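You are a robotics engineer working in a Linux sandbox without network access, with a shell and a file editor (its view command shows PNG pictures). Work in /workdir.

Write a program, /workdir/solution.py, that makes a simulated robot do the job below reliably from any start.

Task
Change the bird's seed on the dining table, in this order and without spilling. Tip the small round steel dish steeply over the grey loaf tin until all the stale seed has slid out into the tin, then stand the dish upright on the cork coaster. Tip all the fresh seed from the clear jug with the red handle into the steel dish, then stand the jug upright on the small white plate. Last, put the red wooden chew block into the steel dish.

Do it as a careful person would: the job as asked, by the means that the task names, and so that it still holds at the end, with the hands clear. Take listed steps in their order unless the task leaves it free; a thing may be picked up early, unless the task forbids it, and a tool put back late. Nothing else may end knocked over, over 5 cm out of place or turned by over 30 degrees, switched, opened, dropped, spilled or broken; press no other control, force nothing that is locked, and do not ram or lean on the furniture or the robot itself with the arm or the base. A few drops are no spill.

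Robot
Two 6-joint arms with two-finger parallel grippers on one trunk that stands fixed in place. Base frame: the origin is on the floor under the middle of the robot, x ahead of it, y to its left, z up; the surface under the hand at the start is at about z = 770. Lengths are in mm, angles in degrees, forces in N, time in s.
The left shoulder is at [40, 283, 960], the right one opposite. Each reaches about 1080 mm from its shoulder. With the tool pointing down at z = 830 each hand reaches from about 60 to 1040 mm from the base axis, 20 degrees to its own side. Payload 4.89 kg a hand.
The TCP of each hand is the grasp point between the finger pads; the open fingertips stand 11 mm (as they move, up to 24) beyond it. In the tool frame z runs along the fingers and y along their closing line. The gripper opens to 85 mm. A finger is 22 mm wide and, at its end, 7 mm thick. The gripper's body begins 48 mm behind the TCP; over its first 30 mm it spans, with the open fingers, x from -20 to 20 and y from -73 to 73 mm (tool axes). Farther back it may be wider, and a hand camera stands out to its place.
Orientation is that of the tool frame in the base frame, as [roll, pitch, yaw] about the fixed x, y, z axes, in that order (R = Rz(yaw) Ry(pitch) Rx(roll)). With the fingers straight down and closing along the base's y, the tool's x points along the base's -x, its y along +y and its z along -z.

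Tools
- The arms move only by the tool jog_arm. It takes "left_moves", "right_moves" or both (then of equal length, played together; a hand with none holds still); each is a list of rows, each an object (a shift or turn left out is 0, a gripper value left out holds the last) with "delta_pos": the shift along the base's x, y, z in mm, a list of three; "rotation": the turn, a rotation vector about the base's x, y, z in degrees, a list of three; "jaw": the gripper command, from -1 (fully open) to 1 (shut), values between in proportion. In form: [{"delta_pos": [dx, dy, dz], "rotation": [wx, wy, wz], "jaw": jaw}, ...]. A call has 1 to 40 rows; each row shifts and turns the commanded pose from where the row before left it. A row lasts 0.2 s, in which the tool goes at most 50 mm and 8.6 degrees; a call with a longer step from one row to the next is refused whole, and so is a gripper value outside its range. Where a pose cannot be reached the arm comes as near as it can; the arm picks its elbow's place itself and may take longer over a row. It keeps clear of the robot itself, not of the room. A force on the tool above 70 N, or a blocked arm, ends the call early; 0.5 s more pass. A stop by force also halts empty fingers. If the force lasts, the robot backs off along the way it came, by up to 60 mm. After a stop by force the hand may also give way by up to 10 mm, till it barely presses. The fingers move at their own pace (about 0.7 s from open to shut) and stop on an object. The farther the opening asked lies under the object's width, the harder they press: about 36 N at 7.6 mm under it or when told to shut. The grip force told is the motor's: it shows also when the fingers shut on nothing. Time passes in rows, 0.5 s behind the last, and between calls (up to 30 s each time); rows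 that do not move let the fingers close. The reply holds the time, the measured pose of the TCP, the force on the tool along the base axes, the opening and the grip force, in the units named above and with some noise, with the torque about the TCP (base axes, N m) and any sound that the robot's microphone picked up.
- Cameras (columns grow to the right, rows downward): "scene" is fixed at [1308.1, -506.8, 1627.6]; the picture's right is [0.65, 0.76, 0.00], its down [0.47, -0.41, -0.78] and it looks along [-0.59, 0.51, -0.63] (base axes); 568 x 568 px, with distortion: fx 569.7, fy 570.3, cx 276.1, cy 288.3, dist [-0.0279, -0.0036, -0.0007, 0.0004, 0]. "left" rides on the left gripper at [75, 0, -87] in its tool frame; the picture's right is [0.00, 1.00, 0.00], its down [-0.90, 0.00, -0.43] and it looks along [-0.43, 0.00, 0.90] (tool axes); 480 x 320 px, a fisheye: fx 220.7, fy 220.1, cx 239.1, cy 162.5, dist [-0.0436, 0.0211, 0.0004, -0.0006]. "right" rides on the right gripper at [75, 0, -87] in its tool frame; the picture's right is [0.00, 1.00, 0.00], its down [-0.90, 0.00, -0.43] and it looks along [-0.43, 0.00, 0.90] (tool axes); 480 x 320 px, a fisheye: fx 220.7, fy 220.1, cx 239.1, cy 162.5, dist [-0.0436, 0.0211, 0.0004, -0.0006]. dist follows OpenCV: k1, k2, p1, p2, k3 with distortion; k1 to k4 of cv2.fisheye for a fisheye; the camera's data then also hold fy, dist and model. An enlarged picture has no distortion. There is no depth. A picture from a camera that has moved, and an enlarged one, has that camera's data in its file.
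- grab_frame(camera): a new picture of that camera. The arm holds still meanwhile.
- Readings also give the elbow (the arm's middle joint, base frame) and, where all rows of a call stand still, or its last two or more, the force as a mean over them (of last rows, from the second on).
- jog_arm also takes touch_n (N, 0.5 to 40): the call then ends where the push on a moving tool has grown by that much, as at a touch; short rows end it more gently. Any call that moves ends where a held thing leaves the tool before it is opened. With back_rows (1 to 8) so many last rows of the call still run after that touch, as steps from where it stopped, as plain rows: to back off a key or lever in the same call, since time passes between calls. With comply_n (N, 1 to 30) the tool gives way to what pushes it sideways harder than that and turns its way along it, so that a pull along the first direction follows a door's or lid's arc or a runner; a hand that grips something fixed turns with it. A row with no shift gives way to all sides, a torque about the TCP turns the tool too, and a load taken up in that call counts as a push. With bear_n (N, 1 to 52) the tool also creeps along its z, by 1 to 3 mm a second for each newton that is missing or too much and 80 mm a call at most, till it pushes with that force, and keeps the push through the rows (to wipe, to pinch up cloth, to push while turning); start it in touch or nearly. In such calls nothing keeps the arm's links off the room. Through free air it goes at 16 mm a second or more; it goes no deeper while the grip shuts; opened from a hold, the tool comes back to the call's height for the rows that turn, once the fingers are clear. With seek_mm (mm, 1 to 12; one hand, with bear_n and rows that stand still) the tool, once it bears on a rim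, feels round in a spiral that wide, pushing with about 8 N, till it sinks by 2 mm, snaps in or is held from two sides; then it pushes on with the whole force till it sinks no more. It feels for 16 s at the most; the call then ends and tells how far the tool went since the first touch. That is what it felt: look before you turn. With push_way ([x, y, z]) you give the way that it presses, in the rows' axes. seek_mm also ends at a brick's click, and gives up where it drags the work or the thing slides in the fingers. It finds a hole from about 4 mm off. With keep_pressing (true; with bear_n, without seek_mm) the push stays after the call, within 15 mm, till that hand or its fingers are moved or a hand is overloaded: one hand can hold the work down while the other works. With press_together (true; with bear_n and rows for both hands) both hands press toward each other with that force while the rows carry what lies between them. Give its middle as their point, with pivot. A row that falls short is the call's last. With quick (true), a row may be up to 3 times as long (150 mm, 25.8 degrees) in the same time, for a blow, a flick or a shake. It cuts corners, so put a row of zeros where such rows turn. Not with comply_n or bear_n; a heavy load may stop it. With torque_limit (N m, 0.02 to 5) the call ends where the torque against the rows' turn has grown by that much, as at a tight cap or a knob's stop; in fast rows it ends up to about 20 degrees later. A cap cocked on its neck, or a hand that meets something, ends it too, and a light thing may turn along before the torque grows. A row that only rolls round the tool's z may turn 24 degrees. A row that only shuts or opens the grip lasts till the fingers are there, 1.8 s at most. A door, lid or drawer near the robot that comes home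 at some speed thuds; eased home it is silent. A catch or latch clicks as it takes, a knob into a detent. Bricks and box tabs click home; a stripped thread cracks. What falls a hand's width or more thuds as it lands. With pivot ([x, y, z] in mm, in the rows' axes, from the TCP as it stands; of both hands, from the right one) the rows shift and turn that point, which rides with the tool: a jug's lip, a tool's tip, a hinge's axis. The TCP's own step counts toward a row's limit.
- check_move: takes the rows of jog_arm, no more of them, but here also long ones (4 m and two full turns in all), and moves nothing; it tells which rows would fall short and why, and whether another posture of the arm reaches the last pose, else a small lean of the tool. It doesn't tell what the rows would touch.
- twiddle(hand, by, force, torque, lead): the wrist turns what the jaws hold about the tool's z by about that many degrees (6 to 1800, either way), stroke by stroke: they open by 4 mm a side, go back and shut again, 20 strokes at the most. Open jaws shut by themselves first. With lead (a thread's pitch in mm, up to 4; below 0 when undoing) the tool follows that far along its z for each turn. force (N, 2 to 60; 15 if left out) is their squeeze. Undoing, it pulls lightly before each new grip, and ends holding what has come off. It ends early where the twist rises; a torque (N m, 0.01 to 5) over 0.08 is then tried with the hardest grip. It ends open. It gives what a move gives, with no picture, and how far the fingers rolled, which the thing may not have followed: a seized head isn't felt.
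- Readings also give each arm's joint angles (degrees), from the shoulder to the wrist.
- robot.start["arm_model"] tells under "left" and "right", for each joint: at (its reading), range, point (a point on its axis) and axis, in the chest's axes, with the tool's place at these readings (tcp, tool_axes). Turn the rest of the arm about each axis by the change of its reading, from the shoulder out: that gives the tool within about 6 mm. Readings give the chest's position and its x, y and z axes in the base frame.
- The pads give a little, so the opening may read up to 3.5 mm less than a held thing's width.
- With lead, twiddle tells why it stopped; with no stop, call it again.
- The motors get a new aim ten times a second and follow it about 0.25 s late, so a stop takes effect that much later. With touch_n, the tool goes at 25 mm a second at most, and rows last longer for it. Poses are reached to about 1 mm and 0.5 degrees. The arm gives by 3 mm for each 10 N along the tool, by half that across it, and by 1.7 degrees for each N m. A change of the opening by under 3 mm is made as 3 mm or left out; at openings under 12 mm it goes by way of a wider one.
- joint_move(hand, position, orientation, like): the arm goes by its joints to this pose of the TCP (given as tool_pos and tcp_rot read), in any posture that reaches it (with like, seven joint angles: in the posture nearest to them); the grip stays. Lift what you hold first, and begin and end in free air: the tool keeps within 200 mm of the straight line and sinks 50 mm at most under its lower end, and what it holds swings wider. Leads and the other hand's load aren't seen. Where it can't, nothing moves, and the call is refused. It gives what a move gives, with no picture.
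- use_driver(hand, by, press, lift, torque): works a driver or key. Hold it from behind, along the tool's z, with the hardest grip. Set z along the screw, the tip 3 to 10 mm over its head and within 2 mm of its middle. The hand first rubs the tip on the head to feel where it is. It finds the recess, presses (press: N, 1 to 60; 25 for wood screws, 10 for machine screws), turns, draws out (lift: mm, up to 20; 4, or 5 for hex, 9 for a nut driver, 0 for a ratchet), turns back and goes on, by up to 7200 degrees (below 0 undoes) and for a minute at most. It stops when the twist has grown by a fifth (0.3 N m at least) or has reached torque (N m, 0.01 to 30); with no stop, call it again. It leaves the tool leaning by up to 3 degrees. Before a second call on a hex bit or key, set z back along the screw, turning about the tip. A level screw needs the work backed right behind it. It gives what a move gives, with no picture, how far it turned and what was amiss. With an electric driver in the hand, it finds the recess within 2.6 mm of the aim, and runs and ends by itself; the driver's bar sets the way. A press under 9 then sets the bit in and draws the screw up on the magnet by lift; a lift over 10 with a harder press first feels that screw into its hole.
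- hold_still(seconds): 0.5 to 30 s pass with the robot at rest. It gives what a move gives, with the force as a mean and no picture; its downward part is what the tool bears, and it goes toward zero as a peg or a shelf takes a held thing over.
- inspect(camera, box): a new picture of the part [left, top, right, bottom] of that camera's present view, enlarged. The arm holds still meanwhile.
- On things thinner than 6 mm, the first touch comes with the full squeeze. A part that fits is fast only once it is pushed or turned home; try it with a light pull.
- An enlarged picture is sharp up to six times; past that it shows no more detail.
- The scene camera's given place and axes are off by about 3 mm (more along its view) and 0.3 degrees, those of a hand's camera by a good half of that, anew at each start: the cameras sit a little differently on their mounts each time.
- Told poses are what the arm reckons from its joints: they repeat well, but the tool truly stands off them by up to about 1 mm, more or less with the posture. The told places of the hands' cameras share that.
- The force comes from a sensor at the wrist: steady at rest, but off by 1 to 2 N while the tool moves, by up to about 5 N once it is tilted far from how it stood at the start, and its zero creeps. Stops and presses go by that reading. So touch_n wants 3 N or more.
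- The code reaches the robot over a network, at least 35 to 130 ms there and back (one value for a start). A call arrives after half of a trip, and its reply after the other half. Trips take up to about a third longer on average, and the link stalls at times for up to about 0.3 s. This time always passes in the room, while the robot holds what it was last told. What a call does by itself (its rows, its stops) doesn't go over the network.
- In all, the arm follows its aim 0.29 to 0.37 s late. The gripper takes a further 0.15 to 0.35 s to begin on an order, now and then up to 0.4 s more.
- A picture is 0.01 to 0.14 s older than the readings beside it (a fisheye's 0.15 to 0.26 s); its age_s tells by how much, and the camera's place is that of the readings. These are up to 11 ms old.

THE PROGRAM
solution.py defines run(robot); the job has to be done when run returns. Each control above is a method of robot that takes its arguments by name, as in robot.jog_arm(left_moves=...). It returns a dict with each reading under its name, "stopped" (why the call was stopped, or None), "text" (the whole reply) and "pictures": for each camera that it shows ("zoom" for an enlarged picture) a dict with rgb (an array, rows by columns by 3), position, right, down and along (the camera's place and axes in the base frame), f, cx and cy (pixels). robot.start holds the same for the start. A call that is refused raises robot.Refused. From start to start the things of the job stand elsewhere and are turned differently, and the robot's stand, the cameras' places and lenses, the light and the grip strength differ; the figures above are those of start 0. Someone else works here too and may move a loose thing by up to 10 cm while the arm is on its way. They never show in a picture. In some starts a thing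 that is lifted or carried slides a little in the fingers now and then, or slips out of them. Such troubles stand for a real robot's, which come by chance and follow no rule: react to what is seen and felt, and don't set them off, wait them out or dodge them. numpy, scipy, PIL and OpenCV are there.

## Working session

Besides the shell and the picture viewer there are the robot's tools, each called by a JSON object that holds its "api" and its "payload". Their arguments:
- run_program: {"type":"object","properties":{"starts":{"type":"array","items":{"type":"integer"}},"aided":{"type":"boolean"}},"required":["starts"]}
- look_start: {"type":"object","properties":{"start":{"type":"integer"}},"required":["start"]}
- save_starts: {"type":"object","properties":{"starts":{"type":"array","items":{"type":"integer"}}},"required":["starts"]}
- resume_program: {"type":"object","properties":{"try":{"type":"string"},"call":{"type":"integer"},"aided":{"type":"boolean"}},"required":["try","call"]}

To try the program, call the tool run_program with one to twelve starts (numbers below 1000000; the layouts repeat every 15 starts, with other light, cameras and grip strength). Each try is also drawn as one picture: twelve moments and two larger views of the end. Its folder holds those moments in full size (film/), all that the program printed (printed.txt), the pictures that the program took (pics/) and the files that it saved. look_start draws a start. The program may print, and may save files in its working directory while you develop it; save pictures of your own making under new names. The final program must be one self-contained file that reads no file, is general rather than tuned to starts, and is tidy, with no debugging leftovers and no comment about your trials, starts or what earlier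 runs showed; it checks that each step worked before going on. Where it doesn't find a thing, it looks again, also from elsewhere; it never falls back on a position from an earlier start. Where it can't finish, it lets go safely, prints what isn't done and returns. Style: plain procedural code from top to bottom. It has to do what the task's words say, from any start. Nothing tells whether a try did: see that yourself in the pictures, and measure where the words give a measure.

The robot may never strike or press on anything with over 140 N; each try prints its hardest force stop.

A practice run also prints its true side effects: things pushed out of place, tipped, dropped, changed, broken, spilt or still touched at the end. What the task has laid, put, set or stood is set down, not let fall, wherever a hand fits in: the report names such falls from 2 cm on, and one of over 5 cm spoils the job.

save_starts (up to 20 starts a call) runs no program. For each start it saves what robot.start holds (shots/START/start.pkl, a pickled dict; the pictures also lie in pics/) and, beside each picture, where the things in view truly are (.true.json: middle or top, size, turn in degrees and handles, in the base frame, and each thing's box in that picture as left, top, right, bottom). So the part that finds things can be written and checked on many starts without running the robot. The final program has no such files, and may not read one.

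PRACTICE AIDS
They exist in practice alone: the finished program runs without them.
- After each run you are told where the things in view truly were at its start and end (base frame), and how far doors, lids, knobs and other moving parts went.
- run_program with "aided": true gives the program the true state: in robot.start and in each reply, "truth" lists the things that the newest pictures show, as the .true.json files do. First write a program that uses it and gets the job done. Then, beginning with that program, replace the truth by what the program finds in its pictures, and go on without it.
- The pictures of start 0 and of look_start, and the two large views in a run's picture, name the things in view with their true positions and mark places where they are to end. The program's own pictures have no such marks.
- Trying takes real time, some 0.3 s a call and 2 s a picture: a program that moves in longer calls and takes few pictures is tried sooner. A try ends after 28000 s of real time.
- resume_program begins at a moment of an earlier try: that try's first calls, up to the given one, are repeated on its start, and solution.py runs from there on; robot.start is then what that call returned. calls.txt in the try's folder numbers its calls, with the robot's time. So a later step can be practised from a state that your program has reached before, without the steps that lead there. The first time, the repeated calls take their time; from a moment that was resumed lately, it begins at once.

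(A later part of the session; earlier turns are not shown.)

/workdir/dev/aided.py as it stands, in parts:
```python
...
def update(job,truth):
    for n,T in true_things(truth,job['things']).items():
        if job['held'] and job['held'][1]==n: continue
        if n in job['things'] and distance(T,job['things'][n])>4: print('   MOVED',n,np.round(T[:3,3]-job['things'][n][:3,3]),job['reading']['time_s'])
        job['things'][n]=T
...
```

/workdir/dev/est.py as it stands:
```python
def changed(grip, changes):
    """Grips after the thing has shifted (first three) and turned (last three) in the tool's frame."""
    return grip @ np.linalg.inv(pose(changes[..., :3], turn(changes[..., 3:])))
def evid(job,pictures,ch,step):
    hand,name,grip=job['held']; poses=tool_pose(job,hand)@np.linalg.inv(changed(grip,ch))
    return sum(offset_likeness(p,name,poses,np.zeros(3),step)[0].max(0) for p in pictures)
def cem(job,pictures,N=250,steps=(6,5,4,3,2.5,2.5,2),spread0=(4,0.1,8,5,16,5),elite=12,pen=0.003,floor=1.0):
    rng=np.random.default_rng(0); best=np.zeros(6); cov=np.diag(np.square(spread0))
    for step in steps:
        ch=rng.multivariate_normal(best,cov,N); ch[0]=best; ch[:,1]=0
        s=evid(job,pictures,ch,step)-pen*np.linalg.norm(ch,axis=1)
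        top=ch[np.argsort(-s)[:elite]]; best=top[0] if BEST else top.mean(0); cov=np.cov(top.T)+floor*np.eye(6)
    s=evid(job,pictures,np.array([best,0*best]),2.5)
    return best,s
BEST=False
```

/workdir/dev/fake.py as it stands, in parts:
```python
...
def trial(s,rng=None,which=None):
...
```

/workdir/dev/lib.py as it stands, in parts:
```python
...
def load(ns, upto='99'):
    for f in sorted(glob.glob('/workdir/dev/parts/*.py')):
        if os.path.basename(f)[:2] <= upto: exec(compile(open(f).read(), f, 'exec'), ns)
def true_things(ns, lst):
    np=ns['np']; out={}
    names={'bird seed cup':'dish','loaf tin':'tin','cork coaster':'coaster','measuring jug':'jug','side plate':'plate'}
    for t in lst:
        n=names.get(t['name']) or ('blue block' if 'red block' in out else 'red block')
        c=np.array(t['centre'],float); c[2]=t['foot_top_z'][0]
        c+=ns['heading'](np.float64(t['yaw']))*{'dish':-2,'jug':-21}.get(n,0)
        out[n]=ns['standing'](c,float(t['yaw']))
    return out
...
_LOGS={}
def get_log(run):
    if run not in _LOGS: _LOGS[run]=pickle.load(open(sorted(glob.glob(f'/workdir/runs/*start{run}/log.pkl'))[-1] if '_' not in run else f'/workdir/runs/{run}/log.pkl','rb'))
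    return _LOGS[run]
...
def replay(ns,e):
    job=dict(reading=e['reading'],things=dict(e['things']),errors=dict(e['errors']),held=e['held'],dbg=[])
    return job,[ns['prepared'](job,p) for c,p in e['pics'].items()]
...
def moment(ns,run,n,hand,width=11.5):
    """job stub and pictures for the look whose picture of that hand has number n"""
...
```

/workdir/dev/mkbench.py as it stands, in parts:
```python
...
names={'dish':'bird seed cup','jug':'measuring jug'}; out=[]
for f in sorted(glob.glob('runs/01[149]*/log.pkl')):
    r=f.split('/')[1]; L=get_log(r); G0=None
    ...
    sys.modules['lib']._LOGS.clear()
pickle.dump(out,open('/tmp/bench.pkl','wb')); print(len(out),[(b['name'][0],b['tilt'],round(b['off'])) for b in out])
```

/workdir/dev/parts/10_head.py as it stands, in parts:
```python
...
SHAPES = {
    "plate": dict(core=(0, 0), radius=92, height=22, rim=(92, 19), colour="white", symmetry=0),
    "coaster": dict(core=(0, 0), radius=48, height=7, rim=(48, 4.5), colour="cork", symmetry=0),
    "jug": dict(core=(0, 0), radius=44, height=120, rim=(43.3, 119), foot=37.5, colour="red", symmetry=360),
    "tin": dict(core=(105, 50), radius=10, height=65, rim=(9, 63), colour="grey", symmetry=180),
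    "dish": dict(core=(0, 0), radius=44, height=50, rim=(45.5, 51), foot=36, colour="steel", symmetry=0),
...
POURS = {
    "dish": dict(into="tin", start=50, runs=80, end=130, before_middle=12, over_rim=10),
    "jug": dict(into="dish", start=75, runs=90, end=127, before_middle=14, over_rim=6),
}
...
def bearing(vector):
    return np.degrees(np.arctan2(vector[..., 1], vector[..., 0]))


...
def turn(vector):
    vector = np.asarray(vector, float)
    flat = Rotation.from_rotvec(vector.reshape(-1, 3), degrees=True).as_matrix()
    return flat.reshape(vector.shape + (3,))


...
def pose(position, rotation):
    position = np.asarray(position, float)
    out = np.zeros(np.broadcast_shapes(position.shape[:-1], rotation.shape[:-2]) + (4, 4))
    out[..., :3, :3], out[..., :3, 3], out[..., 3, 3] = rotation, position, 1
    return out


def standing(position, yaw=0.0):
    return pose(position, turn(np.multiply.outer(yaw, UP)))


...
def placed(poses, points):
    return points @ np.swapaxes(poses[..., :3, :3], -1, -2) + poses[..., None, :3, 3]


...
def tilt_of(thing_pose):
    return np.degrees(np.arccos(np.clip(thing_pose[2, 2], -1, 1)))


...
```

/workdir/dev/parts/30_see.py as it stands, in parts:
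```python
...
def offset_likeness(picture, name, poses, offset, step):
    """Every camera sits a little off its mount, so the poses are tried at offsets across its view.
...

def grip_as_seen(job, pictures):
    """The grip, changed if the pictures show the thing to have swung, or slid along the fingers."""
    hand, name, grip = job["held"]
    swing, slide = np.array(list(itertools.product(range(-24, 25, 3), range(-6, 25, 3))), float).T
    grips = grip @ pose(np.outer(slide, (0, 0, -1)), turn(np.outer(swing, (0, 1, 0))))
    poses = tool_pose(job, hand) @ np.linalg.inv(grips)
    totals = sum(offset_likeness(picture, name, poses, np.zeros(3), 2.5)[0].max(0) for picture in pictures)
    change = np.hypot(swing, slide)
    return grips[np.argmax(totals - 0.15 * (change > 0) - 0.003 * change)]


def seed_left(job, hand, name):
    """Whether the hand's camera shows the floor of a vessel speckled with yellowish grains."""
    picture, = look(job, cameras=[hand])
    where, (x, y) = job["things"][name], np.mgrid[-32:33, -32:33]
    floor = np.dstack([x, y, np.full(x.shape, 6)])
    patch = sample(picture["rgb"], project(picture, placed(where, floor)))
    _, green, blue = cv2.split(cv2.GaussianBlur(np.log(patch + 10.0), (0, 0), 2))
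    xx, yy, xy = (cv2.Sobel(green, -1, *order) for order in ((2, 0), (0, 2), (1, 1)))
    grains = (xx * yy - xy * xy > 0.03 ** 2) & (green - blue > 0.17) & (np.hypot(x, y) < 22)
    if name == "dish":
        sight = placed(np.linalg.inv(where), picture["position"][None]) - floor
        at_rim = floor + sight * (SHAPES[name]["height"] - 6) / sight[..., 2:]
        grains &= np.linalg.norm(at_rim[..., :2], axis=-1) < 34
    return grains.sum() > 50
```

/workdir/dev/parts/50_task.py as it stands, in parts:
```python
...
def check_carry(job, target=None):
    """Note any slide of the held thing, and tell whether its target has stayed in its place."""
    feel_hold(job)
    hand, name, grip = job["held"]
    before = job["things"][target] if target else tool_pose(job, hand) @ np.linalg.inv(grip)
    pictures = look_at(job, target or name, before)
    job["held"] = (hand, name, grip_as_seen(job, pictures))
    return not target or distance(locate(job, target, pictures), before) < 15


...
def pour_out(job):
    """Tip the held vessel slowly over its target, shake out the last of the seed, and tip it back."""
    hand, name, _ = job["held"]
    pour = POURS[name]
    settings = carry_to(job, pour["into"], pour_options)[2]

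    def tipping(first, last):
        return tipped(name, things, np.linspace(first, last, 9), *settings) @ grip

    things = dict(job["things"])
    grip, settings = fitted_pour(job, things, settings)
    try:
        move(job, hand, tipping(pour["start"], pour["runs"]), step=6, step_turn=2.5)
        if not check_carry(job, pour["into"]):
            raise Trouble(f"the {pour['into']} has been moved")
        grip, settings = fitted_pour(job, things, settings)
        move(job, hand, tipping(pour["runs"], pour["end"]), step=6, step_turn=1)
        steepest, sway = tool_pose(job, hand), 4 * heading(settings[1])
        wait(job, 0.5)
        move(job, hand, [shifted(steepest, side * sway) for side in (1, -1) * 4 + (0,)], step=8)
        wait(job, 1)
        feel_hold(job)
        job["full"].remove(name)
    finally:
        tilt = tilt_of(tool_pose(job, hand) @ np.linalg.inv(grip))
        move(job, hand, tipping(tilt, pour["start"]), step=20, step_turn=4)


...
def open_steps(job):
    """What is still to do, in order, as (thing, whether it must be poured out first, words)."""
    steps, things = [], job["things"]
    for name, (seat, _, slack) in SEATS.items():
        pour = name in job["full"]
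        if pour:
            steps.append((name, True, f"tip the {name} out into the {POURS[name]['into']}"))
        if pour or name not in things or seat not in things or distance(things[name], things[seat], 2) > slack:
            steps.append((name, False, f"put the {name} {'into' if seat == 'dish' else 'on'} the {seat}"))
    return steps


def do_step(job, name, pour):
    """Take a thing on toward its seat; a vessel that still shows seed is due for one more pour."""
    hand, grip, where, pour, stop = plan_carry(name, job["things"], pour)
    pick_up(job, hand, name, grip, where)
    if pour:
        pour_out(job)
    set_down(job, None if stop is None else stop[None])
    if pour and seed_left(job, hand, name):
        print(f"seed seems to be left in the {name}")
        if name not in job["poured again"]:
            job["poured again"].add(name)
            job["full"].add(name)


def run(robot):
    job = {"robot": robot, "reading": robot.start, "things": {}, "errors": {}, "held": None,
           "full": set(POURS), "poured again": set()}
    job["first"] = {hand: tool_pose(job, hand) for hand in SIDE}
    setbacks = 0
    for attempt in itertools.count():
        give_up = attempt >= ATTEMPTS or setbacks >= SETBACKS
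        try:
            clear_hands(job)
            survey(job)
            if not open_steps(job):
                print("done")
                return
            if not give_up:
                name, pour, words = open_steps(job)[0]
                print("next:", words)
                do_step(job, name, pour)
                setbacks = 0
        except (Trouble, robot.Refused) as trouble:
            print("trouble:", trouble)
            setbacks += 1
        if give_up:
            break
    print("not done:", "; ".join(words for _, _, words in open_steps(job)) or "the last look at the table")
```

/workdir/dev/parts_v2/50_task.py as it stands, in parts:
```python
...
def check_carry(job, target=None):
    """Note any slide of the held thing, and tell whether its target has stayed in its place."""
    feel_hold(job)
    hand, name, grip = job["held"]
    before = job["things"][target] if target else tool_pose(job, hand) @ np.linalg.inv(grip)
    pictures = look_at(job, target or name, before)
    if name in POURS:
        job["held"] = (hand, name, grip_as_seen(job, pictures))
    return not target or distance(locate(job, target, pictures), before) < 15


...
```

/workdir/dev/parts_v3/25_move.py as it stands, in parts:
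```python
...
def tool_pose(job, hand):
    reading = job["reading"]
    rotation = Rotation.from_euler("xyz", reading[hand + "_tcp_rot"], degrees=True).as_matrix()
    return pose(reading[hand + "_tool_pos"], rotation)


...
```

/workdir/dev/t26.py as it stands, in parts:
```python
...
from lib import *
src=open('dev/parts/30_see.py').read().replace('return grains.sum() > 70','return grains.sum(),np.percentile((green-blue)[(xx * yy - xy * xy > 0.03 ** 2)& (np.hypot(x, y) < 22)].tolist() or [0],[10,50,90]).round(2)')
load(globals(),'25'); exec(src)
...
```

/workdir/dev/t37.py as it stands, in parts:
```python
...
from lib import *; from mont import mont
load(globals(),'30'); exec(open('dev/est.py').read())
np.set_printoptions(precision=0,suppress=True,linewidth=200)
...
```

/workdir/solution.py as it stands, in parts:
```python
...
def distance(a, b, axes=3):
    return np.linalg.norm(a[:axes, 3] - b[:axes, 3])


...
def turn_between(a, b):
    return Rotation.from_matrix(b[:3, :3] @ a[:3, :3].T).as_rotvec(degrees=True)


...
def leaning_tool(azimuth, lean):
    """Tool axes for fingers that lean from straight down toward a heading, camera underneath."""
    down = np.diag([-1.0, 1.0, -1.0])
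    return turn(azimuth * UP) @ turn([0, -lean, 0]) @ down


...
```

View /workdir/pics/m.png

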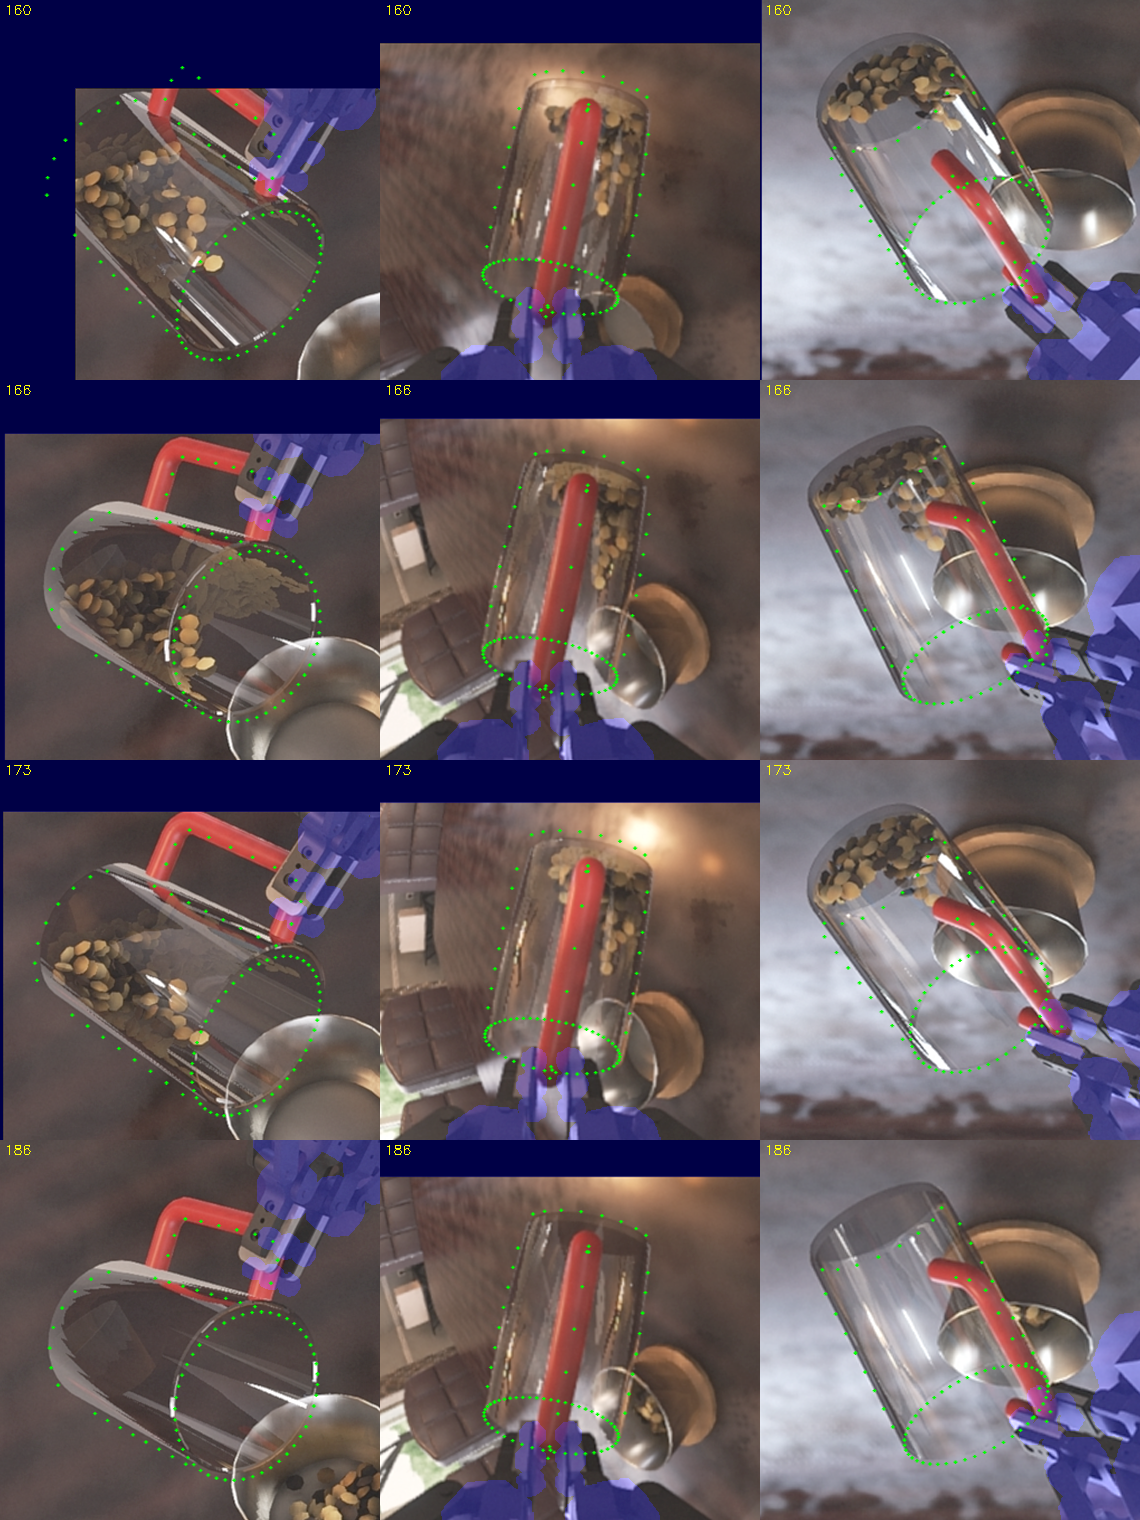

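```bash
cd /workdir && export OMP_NUM_THREADS=1 OPENBLAS_NUM_THREADS=1; cat > dev/t38.py <<'EOF'
import sys; sys.path.insert(0,'dev')
from lib import *
load(globals(),'30'); exec(open('dev/est.py').read())
np.set_printoptions(precision=0,suppress=True,linewidth=200)
B=pickle.load(open('/tmp/bench.pkl','rb')); mode=sys.argv[1]; kw=eval(sys.argv[2]) if len(sys.argv)>2 else {}; rng=np.random.default_rng(5); res={'dish':[],'jug':[]}
for b in B:
    job,pics=replay(globals(),b['e']); n=b['name']; tool=tool_pose(job,b['hand']); G=b['G0']
    def err(G):
        V=tool@np.linalg.inv(G); return np.linalg.norm(placed(V,np.array([[21 if n=='jug' else 2,0,SHAPES[n]['height']/2]]))[0]-b['centre']),abs(tilt_of(V)-b['tilt'])
    if mode=='wrong':
        d=rng.uniform(-1,1,6)*(12,0,12,8,28,9); d[2]=abs(d[2])
        G=G@pose(d[:3],turn(d[3:]))
    job['held']=(b['hand'],n,G); ch,s=cem(job,pics,**kw); N=changed(G,ch)
    res[n].append((*err(G),*err(N),s[0]-s[1]))
    if len(sys.argv)>3: print(b['run'][:3],b['i'],n,b['tilt'],np.array(err(G)),'->',np.array(err(N)),ch,s.round(2).tolist())
np.set_printoptions(precision=2)
for n,r in res.items(): print(mode,n,len(r),'median',np.median(r,0),'p90',np.percentile(r,90,0),'max',np.max(r,0))
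EOF
(python3 dev/t38.py right "{}" v > /tmp/a.txt & python3 dev/t38.py wrong "{}" v > /tmp/b.txt; wait); cat /tmp/a.txt; awk '{print}' /tmp/b.txt
```

```text
011 6 dish 48 [8. 5.] -> [3. 2.] [ 1.  0.  4.  1. -8. -2.] [0.69, 0.49]
011 11 dish 0 [7. 9.] -> [6. 0.] [ 4.  0.  7.  3. -8.  3.] [1.02, 0.29]
011 27 jug 75 [1. 0.] -> [4. 4.] [-1.  0.  1. -0. -3. -3.] [1.17, 0.96]
011 32 jug 4 [10.  1.] -> [6. 0.] [-4.  0.  6.  4. -7.  2.] [0.98, 0.31]
011 7 dish 51 [3. 0.] -> [4. 1.] [ 0.  0.  3.  1. -1. -3.] [0.79, 0.57]
011 12 dish 2 [2. 1.] -> [5. 1.] [-0.  0.  5.  0. -2.  2.] [0.72, 0.6]
011 28 jug 75 [3. 0.] -> [5. 1.] [-1.  0.  1. -1. -1. -1.] [0.68, 0.58]
011 33 jug 1 [3. 0.] -> [6. 1.] [ 0.  0.  2.  1. -1.  0.] [0.99, 0.97]
011 10 dish 52 [3. 1.] -> [2. 3.] [ 1.  0.  1.  2. -3. -0.] [0.75, 0.55]
011 15 dish 3 [3. 1.] -> [3. 2.] [ 3.  0.  2.  1. -2.  0.] [0.82, 0.61]
011 24 jug 77 [2. 0.] -> [7. 5.] [-1.  0.  1.  3. -5.  3.] [0.62, 0.47]
011 29 jug 3 [3. 0.] -> [1. 0.] [-0.  0. -2.  3.  1.  2.] [0.69, 0.6]
014 4 dish 2 [2. 2.] -> [2. 0.] [-0.  0.  2. -2. -2. -2.] [0.87, 0.71]
014 5 dish 52 [3. 0.] -> [3. 1.] [ 0.  0.  0. -1. -2. -3.] [0.56, 0.32]
014 6 dish 82 [2. 0.] -> [2. 1.] [ 1.  0. -1.  0. -2. -0.] [0.24, 0.2]
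014 7 dish 52 [3. 0.] -> [3. 2.] [ 0.  0.  0. -1. -3. -2.] [0.52, 0.31]
014 8 dish 2 [2. 1.] -> [3. 1.] [ 1.  0. -0.  3. -3.  1.] [0.91, 0.7]
014 15 jug 0 [3. 0.] -> [2. 1.] [-5.  0.  1.  0.  1.  0.] [1.15, 1.18]
014 16 jug 75 [4. 0.] -> [4. 1.] [-4.  0. -1.  0. -1. -0.] [0.78, 0.77]
014 17 jug 90 [3. 0.] -> [2. 2.] [ 2.  0.  2. -3. -4. -2.] [0.68, 0.56]
014 18 jug 75 [3. 0.] -> [3. 0.] [-3.  0.  0.  0. -1.  0.] [0.79, 0.8]
014 19 jug 0 [2. 0.] -> [5. 1.] [-3.  0.  6. -2. -1. -2.] [0.78, 0.74]
014 4 dish 1 [4. 1.] -> [4. 1.] [ 0.  0.  2. -0. -2.  0.] [0.73, 0.65]
014 5 dish 50 [4. 0.] -> [4. 0.] [ 1.  0.  2. -0. -1. -1.] [0.61, 0.53]
014 6 dish 80 [3. 0.] -> [3. 0.] [ 2.  0.  1.  3. -2.  2.] [0.39, 0.31]
014 7 dish 50 [4. 0.] -> [4. 0.] [ 1.  0.  0.  1. -2. -0.] [0.61, 0.51]
014 8 dish 5 [6. 5.] -> [6. 1.] [-2.  0.  7. -1. -4. -2.] [0.85, 0.47]
014 15 jug 0 [4. 0.] -> [4. 0.] [-3.  0. -1.  0.  0.  0.] [1.13, 1.1]
014 16 jug 77 [2. 2.] -> [4. 1.] [-1.  0. -0.  1.  1.  1.] [0.83, 0.72]
014 17 jug 92 [3. 2.] -> [3. 0.] [-0.  0.  3.  1.  2.  1.] [0.76, 0.73]
014 18 jug 77 [3. 2.] -> [4. 0.] [-0.  0.  0.  2.  2.  1.] [0.85, 0.8]
014 19 jug 4 [5. 3.] -> [4. 0.] [-7.  0.  4.  1.  5.  0.] [1.18, 0.74]
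019 4 dish 4 [3. 3.] -> [3. 2.] [ 1.  0.  1.  2. -5.  3.] [0.68, 0.47]
019 5 dish 53 [3. 1.] -> [5. 3.] [-0.  0. -2. -1. -7.  0.] [0.62, 0.44]
019 6 dish 82 [3. 2.] -> [4. 1.] [-1.  0. -2.  1. -5.  2.] [0.55, 0.16]
019 7 dish 52 [3. 2.] -> [5. 2.] [-1.  0.  1.  1. -7.  2.] [0.71, 0.44]
019 8 dish 5 [5. 1.] -> [5. 0.] [ -2.   0.   4.   0. -10.   2.] [0.72, 0.11]
019 9 dish 2 [ 6. 10.] -> [3. 0.] [ -2.   0.   4.   1. -10.   3.] [0.73, 0.08]
019 16 dish 4 [3. 4.] -> [3. 0.] [-0.  0. -0.  0. -3.  2.] [0.73, 0.6]
019 17 dish 50 [4. 0.] -> [4. 3.] [-0.  0. -1.  1. -6.  2.] [0.61, 0.41]
019 18 dish 83 [3. 0.] -> [4. 4.] [-1.  0. -3.  2. -6.  2.] [0.53, 0.21]
019 19 dish 52 [3. 2.] -> [4. 0.] [-0.  0.  2.  0. -6.  3.] [0.77, 0.43]
019 20 dish 3 [5. 3.] -> [4. 1.] [-1.  0.  3. -0. -7.  3.] [0.69, 0.19]
019 27 jug 0 [3. 0.] -> [3. 0.] [-2.  0.  1.  1. -0.  0.] [1.25, 1.18]
019 28 jug 75 [4. 0.] -> [3. 1.] [-4.  0.  2. -1. -1. -1.] [0.66, 0.57]
019 29 jug 89 [4. 0.] -> [3. 1.] [-2.  0. -1.  0. -1. -0.] [0.79, 0.7]
019 30 jug 75 [4. 0.] -> [3. 1.] [-2.  0.  2. -1. -2. -1.] [0.6, 0.53]
019 31 jug 0 [3. 0.] -> [3. 1.] [-3.  0.  2.  2. -1. -0.] [0.89, 0.75]
right dish 27 median [3.01 0.94 3.55 1.   0.21] p90 [5.69 4.55 4.94 2.67 0.55] max [ 8.   10.05  5.64  3.68  0.73]
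right jug 21 median [3.17 0.2  3.62 0.57 0.09] p90 [4.44 1.85 5.73 2.49 0.21] max [10.16  3.5   6.85  5.17  0.67]
011 6 dish 48 [18. 22.] -> [ 8. 14.] [ -1.   0.   9.   2. -18.  10.] [0.62, -0.0]
011 11 dish 0 [13.  9.] -> [6. 1.] [ 4.  0. 14.  6. -1. -7.] [1.01, 0.1]
011 27 jug 75 [15.  6.] -> [4. 4.] [-2.  0.  9.  5. -9. -2.] [1.11, -0.04]
011 32 jug 4 [20. 15.] -> [6. 0.] [-0.  0.  8.  0. 15. -5.] [0.97, 0.19]
011 7 dish 51 [11.  6.] -> [10.  9.] [-0.  0.  5.  5.  4. -2.] [0.56, 0.42]
011 12 dish 2 [ 8. 17.] -> [5. 1.] [  4.   0.   6.   2. -18.  -1.] [0.68, 0.2]
011 28 jug 75 [9. 0.] -> [6. 0.] [ 6.  0.  9.  0. -3.  4.] [0.67, 0.4]
011 33 jug 1 [6. 3.] -> [5. 1.] [-6.  0.  9.  2. -0. -4.] [1.0, 0.64]
011 10 dish 52 [14.  7.] -> [2. 3.] [ -2.   0.   3.  -5. -13.  -1.] [0.77, 0.06]
011 15 dish 3 [5. 8.] -> [3. 2.] [ 1.  0.  3. -3. 11.  3.] [0.79, 0.01]
011 24 jug 77 [22. 20.] -> [5. 1.] [  0.   0.   6.   6. -23.   5.] [0.6, 0.11]
011 29 jug 3 [8. 9.] -> [2. 1.] [ 3.  0.  4. -3. -5.  5.] [0.64, 0.28]
014 4 dish 2 [ 7. 26.] -> [2. 1.] [-4.  0.  4.  5. 25.  1.] [0.87, -0.26]
014 5 dish 52 [12.  1.] -> [3. 1.] [ 6.  0.  7.  2. -8. -3.] [0.58, -0.16]
014 6 dish 82 [18. 17.] -> [2. 2.] [  2.   0.   3.  -0. -30.  -1.] [0.26, -0.42]
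014 7 dish 52 [15. 13.] -> [3. 2.] [ 8.  0.  5.  3. 23.  0.] [0.51, -0.09]
014 8 dish 2 [15. 17.] -> [5. 0.] [ 6.  0.  1. -3. 17.  8.] [0.9, -0.12]
014 15 jug 0 [10.  7.] -> [2. 1.] [-12.   0.   6.   0.   4.  -7.] [1.15, 0.49]
014 16 jug 75 [29. 22.] -> [3. 0.] [  4.   0.   2.  -8. -28.  -5.] [0.76, -0.14]
014 17 jug 90 [15.  0.] -> [2. 2.] [-2.  0. 11. -4. -6.  1.] [0.68, 0.14]
014 18 jug 75 [16.  7.] -> [4. 0.] [ 4.  0.  7. -1.  5.  4.] [0.75, 0.26]
014 19 jug 0 [34. 26.] -> [3. 1.] [ -4.   0.   8. -10. -26.  -8.] [0.82, -0.27]
014 4 dish 1 [15.  9.] -> [3. 1.] [-6.  0. 10. -2.  3. 10.] [0.67, -0.3]
014 5 dish 50 [6. 5.] -> [4. 0.] [-4.  0.  4.  2. 15.  7.] [0.64, -0.16]
014 6 dish 80 [20. 10.] -> [3. 0.] [ -4.   0.   7.   4. -16.   5.] [0.41, -0.27]
014 7 dish 50 [5. 3.] -> [4. 0.] [ 2.  0. -1.  2. -3. -5.] [0.61, 0.15]
014 8 dish 5 [31. 21.] -> [6. 1.] [-12.   0.   8.   4. -30.  -1.] [0.82, -0.11]
014 15 jug 0 [8. 4.] -> [4. 1.] [-6.  0.  5.  0.  4. -1.] [1.19, 0.88]
014 16 jug 77 [19. 16.] -> [4. 0.] [  1.   0.  -0.   4. -16.   8.] [0.81, 0.16]
014 17 jug 92 [13.  5.] -> [3. 0.] [  5.   0.   8.  -0. -10.  -8.] [0.77, 0.17]
014 18 jug 77 [11. 11.] -> [4. 1.] [-10.   0.  10.  -3.  12.  -3.] [0.89, 0.43]
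014 19 jug 4 [10.  1.] -> [5. 0.] [-14.   0.   7.   2.   7.  -0.] [1.1, 0.27]
019 4 dish 4 [ 7. 10.] -> [3. 2.] [-4.  0. 10. -4.  8. -3.] [0.68, -0.22]
019 5 dish 53 [14. 13.] -> [4. 3.] [ -7.   0.   6.   5. -15.  -7.] [0.65, -0.2]
019 6 dish 82 [7. 6.] -> [4. 2.] [ -7.   0.  -3. -12.  -2.   0.] [0.56, 0.05]
019 7 dish 52 [10. 21.] -> [5. 2.] [  5.   0.   6.  11. -28.  11.] [0.66, -0.14]
019 8 dish 5 [12.  3.] -> [4. 0.] [ -5.   0.   7.   3. -10.  -5.] [0.7, 0.21]
019 9 dish 2 [12. 11.] -> [4. 0.] [ 3.  0.  5. -1. 15.  1.] [0.75, -0.04]
019 16 dish 4 [ 9. 20.] -> [3. 1.] [  6.   0.   7.   4. -26.   1.] [0.77, -0.09]
019 17 dish 50 [17. 21.] -> [4. 3.] [ -5.   0.  -3.  -3. -34.  -7.] [0.64, -0.06]
019 18 dish 83 [ 7. 18.] -> [5. 3.] [  8.   0.   1.  10. -28.   1.] [0.49, -0.2]
019 19 dish 52 [11.  3.] -> [5. 0.] [ 4.  0. 12.  6.  4. -3.] [0.77, 0.33]
019 20 dish 3 [17. 28.] -> [4. 1.] [ -0.   0.   8.  -0. -32.  -1.] [0.68, -0.1]
019 27 jug 0 [31. 18.] -> [4. 1.] [ -8.   0.   5.   5. -17.  -3.] [1.28, 0.15]
019 28 jug 75 [18.  9.] -> [3. 1.] [ -6.   0.   5.   3. -11.  -2.] [0.69, 0.29]
019 29 jug 89 [16.  3.] -> [4. 0.] [-10.   0.   9.   0.   2.   2.] [0.68, 0.32]
019 30 jug 75 [24. 16.] -> [13. 18.] [ 7.  0.  6.  2.  3. -5.] [0.59, 0.19]
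019 31 jug 0 [12.  6.] -> [4. 1.] [ 5.  0.  9.  2. -2.  6.] [0.86, 0.55]
wrong dish 27 median [11.89 11.16  4.19  0.91  0.74] p90 [17.9  21.36  5.97  3.13  0.95] max [31.22 27.84  9.97 14.21  1.14]
wrong jug 21 median [14.87  6.91  4.06  0.71  0.49] p90 [28.52 20.2   5.99  2.26  1.09] max [33.54 26.22 13.18 17.81  1.14]
```

```bash
cd /workdir && export OMP_NUM_THREADS=1 OPENBLAS_NUM_THREADS=1; cat > dev/t39.py <<'EOF'
import sys; sys.path.insert(0,'dev')
from lib import *
load(globals(),'30'); exec(open('dev/est.py').read())
np.set_printoptions(precision=0,suppress=True,linewidth=200)
for f in sorted(glob.glob('runs/01[149]*/log.pkl')):
    r=f.split('/')[1]; L=get_log(r)
    for i,e in enumerate(L):
        if not e['held'] or e['held'][1]!='red block' or len(e['pics'])<2: continue
        job,pics=replay(globals(),e); hand,n,G=e['held']; tool=tool_pose(job,hand); ch,s=cem(job,pics,N=500,elite=20)
        c=lambda G:placed(tool@np.linalg.inv(G),np.array([[0,0,15.]]))[0]
        t=min([t for t in e['truth'] if 'block' in t['name']],key=lambda t:np.linalg.norm(c(G)-t['centre']))
        print(r,i,tool[:3,:3].T@(t['centre']-c(G)),'tilt',t['tilt'],'->',tool[:3,:3].T@(t['centre']-c(changed(G,ch))),ch,s.round(2).tolist())
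    sys.modules['lib']._LOGS.clear()
EOF
(python3 dev/t39.py > /tmp/a.txt 2>&1 & python3 dev/t38.py wrong "dict(N=500,elite=20)" > /tmp/b.txt; wait); cat /tmp/a.txt /tmp/b.txt
```

```text
011_start44 39 [-4. -0.  3.] tilt 0 -> [ 1. -1. -5.] [-8.  0. 11. -7. 13. -4.] [0.8, 0.7]
011_start47 80 [-3.  1.  1.] tilt 0 -> [ 1.  1. -4.] [-5.  0.  6.  1.  9. -1.] [0.95, 0.93]
011_start51 37 [-1. -0.  0.] tilt 0 -> [ 5. -1.  3.] [-11.   0.   0.   4.  25.  11.] [0.62, 0.41]
014_start48 26 [-3.  0.  1.] tilt 1 -> [ 1.  1. -1.] [ -9.   0.   6. -13.  26. -20.] [0.9, 0.35]
014_start48 27 [-3. -0.  1.] tilt 0 -> [ 4. -0.  0.] [-12.   0.   4. -11.  25. -18.] [1.04, 0.52]
014_start58 26 [-2.  0.  0.] tilt 0 -> [ 0. -0.  0.] [-4.  0.  2. -7. 12. -3.] [0.77, 0.53]
014_start58 27 [-1.  1.  0.] tilt 2 -> [ 4. -0. -2.] [-7.  0.  4. -5. 12. -1.] [0.48, 0.33]
019_start112 41 [-2.  0.  1.] tilt 0 -> [ 2. -1.  1.] [-6.  0.  2. -8. 12. -1.] [0.68, 0.38]
019_start112 42 [ 0. -1.  3.] tilt 4 -> [5. 1. 5.] [ -7.   0.   0.   0.  13. -13.] [0.73, 0.51]
wrong dish 27 median [11.89 11.16  3.96  1.13  0.75] p90 [17.9  21.36  5.98  3.07  0.96] max [31.22 27.84  8.18 14.16  1.14]
wrong jug 21 median [14.87  6.91  4.14  0.63  0.52] p90 [28.52 20.2   6.27  2.83  1.02] max [33.54 26.22 12.36 17.36  1.23]
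```

```bash
cd /workdir && export OMP_NUM_THREADS=1 OPENBLAS_NUM_THREADS=1; (python3 dev/t38.py right "dict(N=400,elite=16,pen=0.0015)" > /tmp/a.txt & python3 dev/t38.py wrong "dict(N=400,elite=16,pen=0.0015)" v > /tmp/b.txt; wait); cat /tmp/a.txt; awk '/^wrong/ || ($0 ~ /-> \[ ?([7-9]|[1-9][0-9])\./)' /tmp/b.txt;  (python3 dev/t38.py right "dict(N=400,elite=16,pen=0.0015,steps=(4,4,3,3,2.5,2,2))" > /tmp/a.txt & python3 dev/t38.py wrong "dict(N=400,elite=16,pen=0.0015,steps=(4,4,3,3,2.5,2,2))" v > /tmp/b.txt; wait); cat /tmp/a.txt; awk '/^wrong/ || ($0 ~ /-> \[ ?([7-9]|[1-9][0-9])\./)' /tmp/b.txt
```

```text
right dish 27 median [3.01 0.94 3.91 1.1  0.21] p90 [5.69 4.55 5.07 2.67 0.53] max [ 8.   10.05  5.69  3.6   0.73]
right jug 21 median [3.17 0.2  4.14 0.67 0.08] p90 [4.44 1.85 5.89 3.93 0.24] max [10.16  3.5   7.99  7.55  0.68]
011 6 dish 48 [18. 22.] -> [ 8. 14.] [ -1.   0.  10.   3. -17.  10.] [0.63, -0.0]
019 7 dish 52 [10. 21.] -> [7. 2.] [  7.   0.   2.   5. -29.   7.] [0.66, -0.14]
019 30 jug 75 [24. 16.] -> [14. 18.] [ 6.  0.  6.  2.  3. -5.] [0.55, 0.19]
wrong dish 27 median [11.89 11.16  3.84  1.1   0.73] p90 [17.9  21.36  5.92  2.91  0.96] max [31.22 27.84  8.25 14.4   1.09]
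wrong jug 21 median [14.87  6.91  3.9   0.61  0.49] p90 [28.52 20.2   6.19  4.01  1.07] max [33.54 26.22 14.16 17.88  1.22]
right dish 27 median [3.01 0.94 3.67 1.08 0.21] p90 [5.69 4.55 4.85 2.69 0.52] max [ 8.   10.05  5.78  3.74  0.74]
right jug 21 median [3.17 0.2  3.89 0.69 0.07] p90 [4.44 1.85 6.27 2.53 0.23] max [10.16  3.5   6.48  5.17  0.66]
011 7 dish 51 [11.  6.] -> [10.  9.] [ 1.  0.  6.  5.  4. -3.] [0.55, 0.42]
011 24 jug 77 [22. 20.] -> [8. 6.] [  3.   0.   9.   6. -28.   6.] [0.58, 0.11]
019 30 jug 75 [24. 16.] -> [12. 17.] [ 8.  0.  5.  1.  3. -6.] [0.6, 0.19]
wrong dish 27 median [11.89 11.16  3.54  0.94  0.74] p90 [17.9  21.36  5.65  2.78  0.98] max [31.22 27.84  9.55  9.09  1.13]
wrong jug 21 median [14.87  6.91  3.86  0.76  0.5 ] p90 [28.52 20.2   6.36  4.08  1.06] max [33.54 26.22 11.91 17.26  1.24]
```

```bash
cd /workdir && export OMP_NUM_THREADS=1 OPENBLAS_NUM_THREADS=1; python3 - <<'EOF'
p='dev/parts/30_see.py'; s=open(p).read()
old=s[s.index("def grip_as_seen"):s.index("def seed_left")]
new='''def grip_as_seen(job, pictures):
    """The grip, changed if the pictures show the held vessel to have slid or turned between the pads.

    A change is a shift and a turn in the tool's frame; each round draws about the best of the last.
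    """
    hand, name, grip = job["held"]

    def changed(changes):
        return grip @ np.linalg.inv(pose(changes[..., :3], turn(changes[..., 3:])))

    def evidence(changes, step):
        poses = tool_pose(job, hand) @ np.linalg.inv(changed(changes))
        return sum(offset_likeness(picture, name, poses, np.zeros(3), step)[0].max(0) for picture in pictures)

    draw = np.random.default_rng(0).multivariate_normal
    change, spread = np.zeros(6), np.diag(np.square([4, 1, 8, 5, 16, 5]))
    for step in (5, 4, 3, 3, 2.5, 2, 2):
        changes = draw(change, spread, 400) * (1, 0, 1, 1, 1, 1)
        best = changes[np.argsort(0.003 * np.linalg.norm(changes, axis=1) - evidence(changes, step))[:16]]
        change, spread = best.mean(0), np.cov(best.T) + np.eye(6)
    before, after = evidence(np.array([np.zeros(6), change]), 2.5)
    return changed(change) if after > before + 0.2 else grip


'''
s=s.replace(old,new); open(p,'w').write(s)

p='dev/parts/50_task.py'; s=open(p).read()
def rep(old,new):
    global s
    assert s.count(old)==1,old; s=s.replace(old,new)
rep('''    job["held"] = (hand, name, grip_as_seen(job, pictures))
''','''    if name in POURS:
        job["held"] = (hand, name, grip_as_seen(job, pictures))
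''')
rep('''        job["full"].remove(name)
''','''        job["seed"][name] = "tipped out"
''')
rep('''        pour = name in job["full"]
''','''        pour = job["seed"].get(name) == "in"
''')
rep('''    if pour and seed_left(job, hand, name):
        print(f"seed seems to be left in the {name}")
        if name not in job["poured again"]:
            job["poured again"].add(name)
            job["full"].add(name)
''','''    if job["seed"].get(name) == "tipped out":
        left = seed_left(job, hand, name)
        if left:
            print(f"seed seems to be left in the {name}")
        job["seed"][name] = "in" if left and name not in job["looked into"] else "out"
        job["looked into"].add(name)
''')
rep('''           "full": set(POURS), "poured again": set()}''','''           "seed": dict.fromkeys(POURS, "in"), "looked into": set()}''')
open(p,'w').write(s)
p='dev/parts/10_head.py'; s=open(p).read()
rep('start=75, runs=90','start=62, runs=90'); open(p,'w').write(s)
EOF
cat > dev/swing.txt <<'EOF'
rng=np.random.default_rng(SEED); big={}
def grip_as_seen(job,pictures):
    G=job['held'][2]; n=job['held'][1]
    if rng.random()>0.35: return G
    ch=rng.normal(0,1,6)*(1.5,0,2,1.5,3,2)
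    if id(job['robot']) not in big.get(n,[]) and rng.random()<0.5:
        big.setdefault(n,[]).append(id(job['robot'])); keep.append(job['robot'])
        ch=np.array([12,0,4,-7,21,9.])*rng.uniform(.4,1.1) if n=='jug' else np.array([-2,0,7,1,-10,3.])*rng.uniform(.5,1.3)
        if rng.random()<.5: ch[[3,5]]*=-1
    return G@np.linalg.inv(pose(ch[:3],turn(ch[3:])))
keep=[]
def noisy(T): return standing(T[:3,3]+np.append(rng.normal(0,2.5,2),0),bearing(T[:3,0])+rng.normal(0,1.5))
def survey(job):
    job['robot'].job=job; job['things'].update({k:noisy(v) for k,v in job['robot'].true.items()})
def locate(job,name,pictures=None):
    R=job['robot']; R.last=name; job['things'][name]=noisy(R.true[name]); return job['things'][name]
for s in STARTS: trial(s)
EOF
(timeout 1100 python3 dev/fake.py "for s in range(15): trial(s)" > /tmp/f0.txt 2>&1 &  timeout 1100 python3 dev/fake.py "SEED=3;STARTS=range(15);exec(open('dev/swing.txt').read())" > /tmp/f1.txt 2>&1; wait); cut -c1-330 /tmp/f0.txt; echo; sed 's/{.*} //' /tmp/f1.txt | cut -c1-330
```

```text
Still running in the background as job /tmp/bash_jobs.1000/c1a56670b36b (pid 5678).
```

```bash
cd /workdir; cat /tmp/bash_jobs.1000/c1a56670b36b/stdout /tmp/bash_jobs.1000/c1a56670b36b/stderr; grep -n '"full"\|poured again' dev/parts/*.py
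```

```text
0 {'dish': [73, 118, 128], 'jug': [50, 57, 76]} done | 4 carries [] robot 184s cpu 51s reach 55 dip -42 gap 24
1 {'dish': [75, 102, 128], 'jug': [36, 68, 101]} done | 4 carries [] robot 187s cpu 39s reach 7 dip -38 gap 170
2 {'dish': [73, 113, 129], 'jug': [37, 64, 106]} done | 4 carries [] robot 187s cpu 13s reach 52 dip -39 gap 169
3 {'dish': [68, 106, 128], 'jug': [56, 70, 82]} done | 3 carries [] robot 157s cpu 39s reach 6 dip -42 gap 68
4 {'dish': [69, 112, 129], 'jug': [50, 73, 77]} done | 3 carries [] robot 155s cpu 6s reach 74 dip -39 gap 104
5 {'dish': [53, 93, 149], 'jug': [48, 72, 77]} done | 3 carries [] robot 162s cpu 33s reach 23 dip -37 gap 173
6 {'dish': [62, 109, 129], 'jug': [51, 75, 83]} done | 3 carries [] robot 159s cpu 44s reach 41 dip -40 gap 93
7 {'dish': [67, 98, 128], 'jug': [39, 65, 89]} done | 4 carries [] robot 187s cpu 38s reach 10 dip -40 gap 75
8 {'dish': [63, 108, 129], 'jug': [48, 73, 77]} done | 3 carries [] robot 159s cpu 37s reach 10 dip -39 gap 143
9 {'dish': [69, 114, 130], 'jug': [50, 65, 76]} done | 3 carries [] robot 156s cpu 46s reach 21 dip -39 gap 114
10 {'dish': [70, 92, 128], 'jug': [37, 71, 89]} done | 4 carries [] robot 192s cpu 46s reach 15 dip -40 gap 71
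11 {'dish': [68, 116, 128], 'jug': [44, 60, 76]} done | 3 carries [] robot 156s cpu 56s reach 15 dip -39 gap 93
12 {'dish': [70, 88, 128], 'jug': [51, 66, 76]} done | 3 carries [] robot 160s cpu 45s reach 51 dip -39 gap 104
13 {'dish': [73, 116, 128], 'jug': [51, 68, 90]} done | 3 carries [] robot 160s cpu 36s reach 7 dip -40 gap 70
14 {'dish': [62, 99, 129], 'jug': [50, 61, 89]} done | 4 carries [] robot 188s cpu 41s reach 33 dip -40 gap 80

0 done | 4 carries [] robot 187s cpu 50s reach 57 dip -42 gap 32
1 done | 5 carries [] robot 220s cpu 42s reach 8 dip -41 gap 164
2 done | 4 carries [] robot 192s cpu 54s reach 63 dip -39 gap 169
3 done | 3 carries [] robot 162s cpu 36s reach 14 dip -40 gap 167
4 done | 3 carries [] robot 160s cpu 7s reach 69 dip -40 gap 97
5 done | 3 carries [] robot 166s cpu 36s reach 8 dip -37 gap 173
6 done | 3 carries [] robot 167s cpu 43s reach 36 dip -39 gap 112
7 done | 4 carries [] robot 191s cpu 35s reach 14 dip -39 gap 168
8 done | 3 carries [] robot 159s cpu 38s reach 9 dip -39 gap 144
9 done | 3 carries [] robot 166s cpu 46s reach 50 dip -39 gap 98
10 done | 4 carries [] robot 193s cpu 44s reach 11 dip -39 gap 167
11 done | 3 carries [] robot 158s cpu 58s reach 16 dip -40 gap 166
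12 done | 3 carries [] robot 159s cpu 46s reach 51 dip -39 gap 93
13 done | 3 carries [] robot 166s cpu 38s reach 7 dip -39 gap 130
14 done | 5 carries ['trouble: no clear way to carry the dish'] robot 229s cpu 74s reach 9 dip -40 gap 83
```

```bash
cd /workdir && export OMP_NUM_THREADS=1 OPENBLAS_NUM_THREADS=1; cat dev/parts/*.py > solution.py && awk 'length>120' solution.py; cp solution.py dev/sol_v5.py; python3 - <<'EOF'
import sys; sys.path.insert(0,'dev')
from lib import *
exec(open('solution.py').read())
G=pose([76,0,100],leaning_tool(180,60))
for n in (153,160,173):
    job,pics=moment(globals(),'117',n,'left'); job['held']=('left','jug',G); t0=time.time()
    N=grip_as_seen(job,pics); print(n,round(distance(G,N)),turn_between(G,N).round(),round(time.time()-t0,1))
L=get_log('019_start112')
for i in (11,22,33):
    e=L[i]; job,pics=replay(globals(),e); look=lambda *a,**k:pics; print(i,e['name'],seed_left(job,'left',e['name']))
e=L[1]; job,_=replay(globals(),e); look=lambda *a,**k:[e['pics']['left']]; print('full',seed_left(job,'left','dish'))
EOF
```

```text
153 0 [0. 0. 0.] 3.4
160 11 [11. 22. -2.] 3.0
173 14 [ 9. 23. -2.] 3.1
11 dish False
22 dish False
33 jug False
full True
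```

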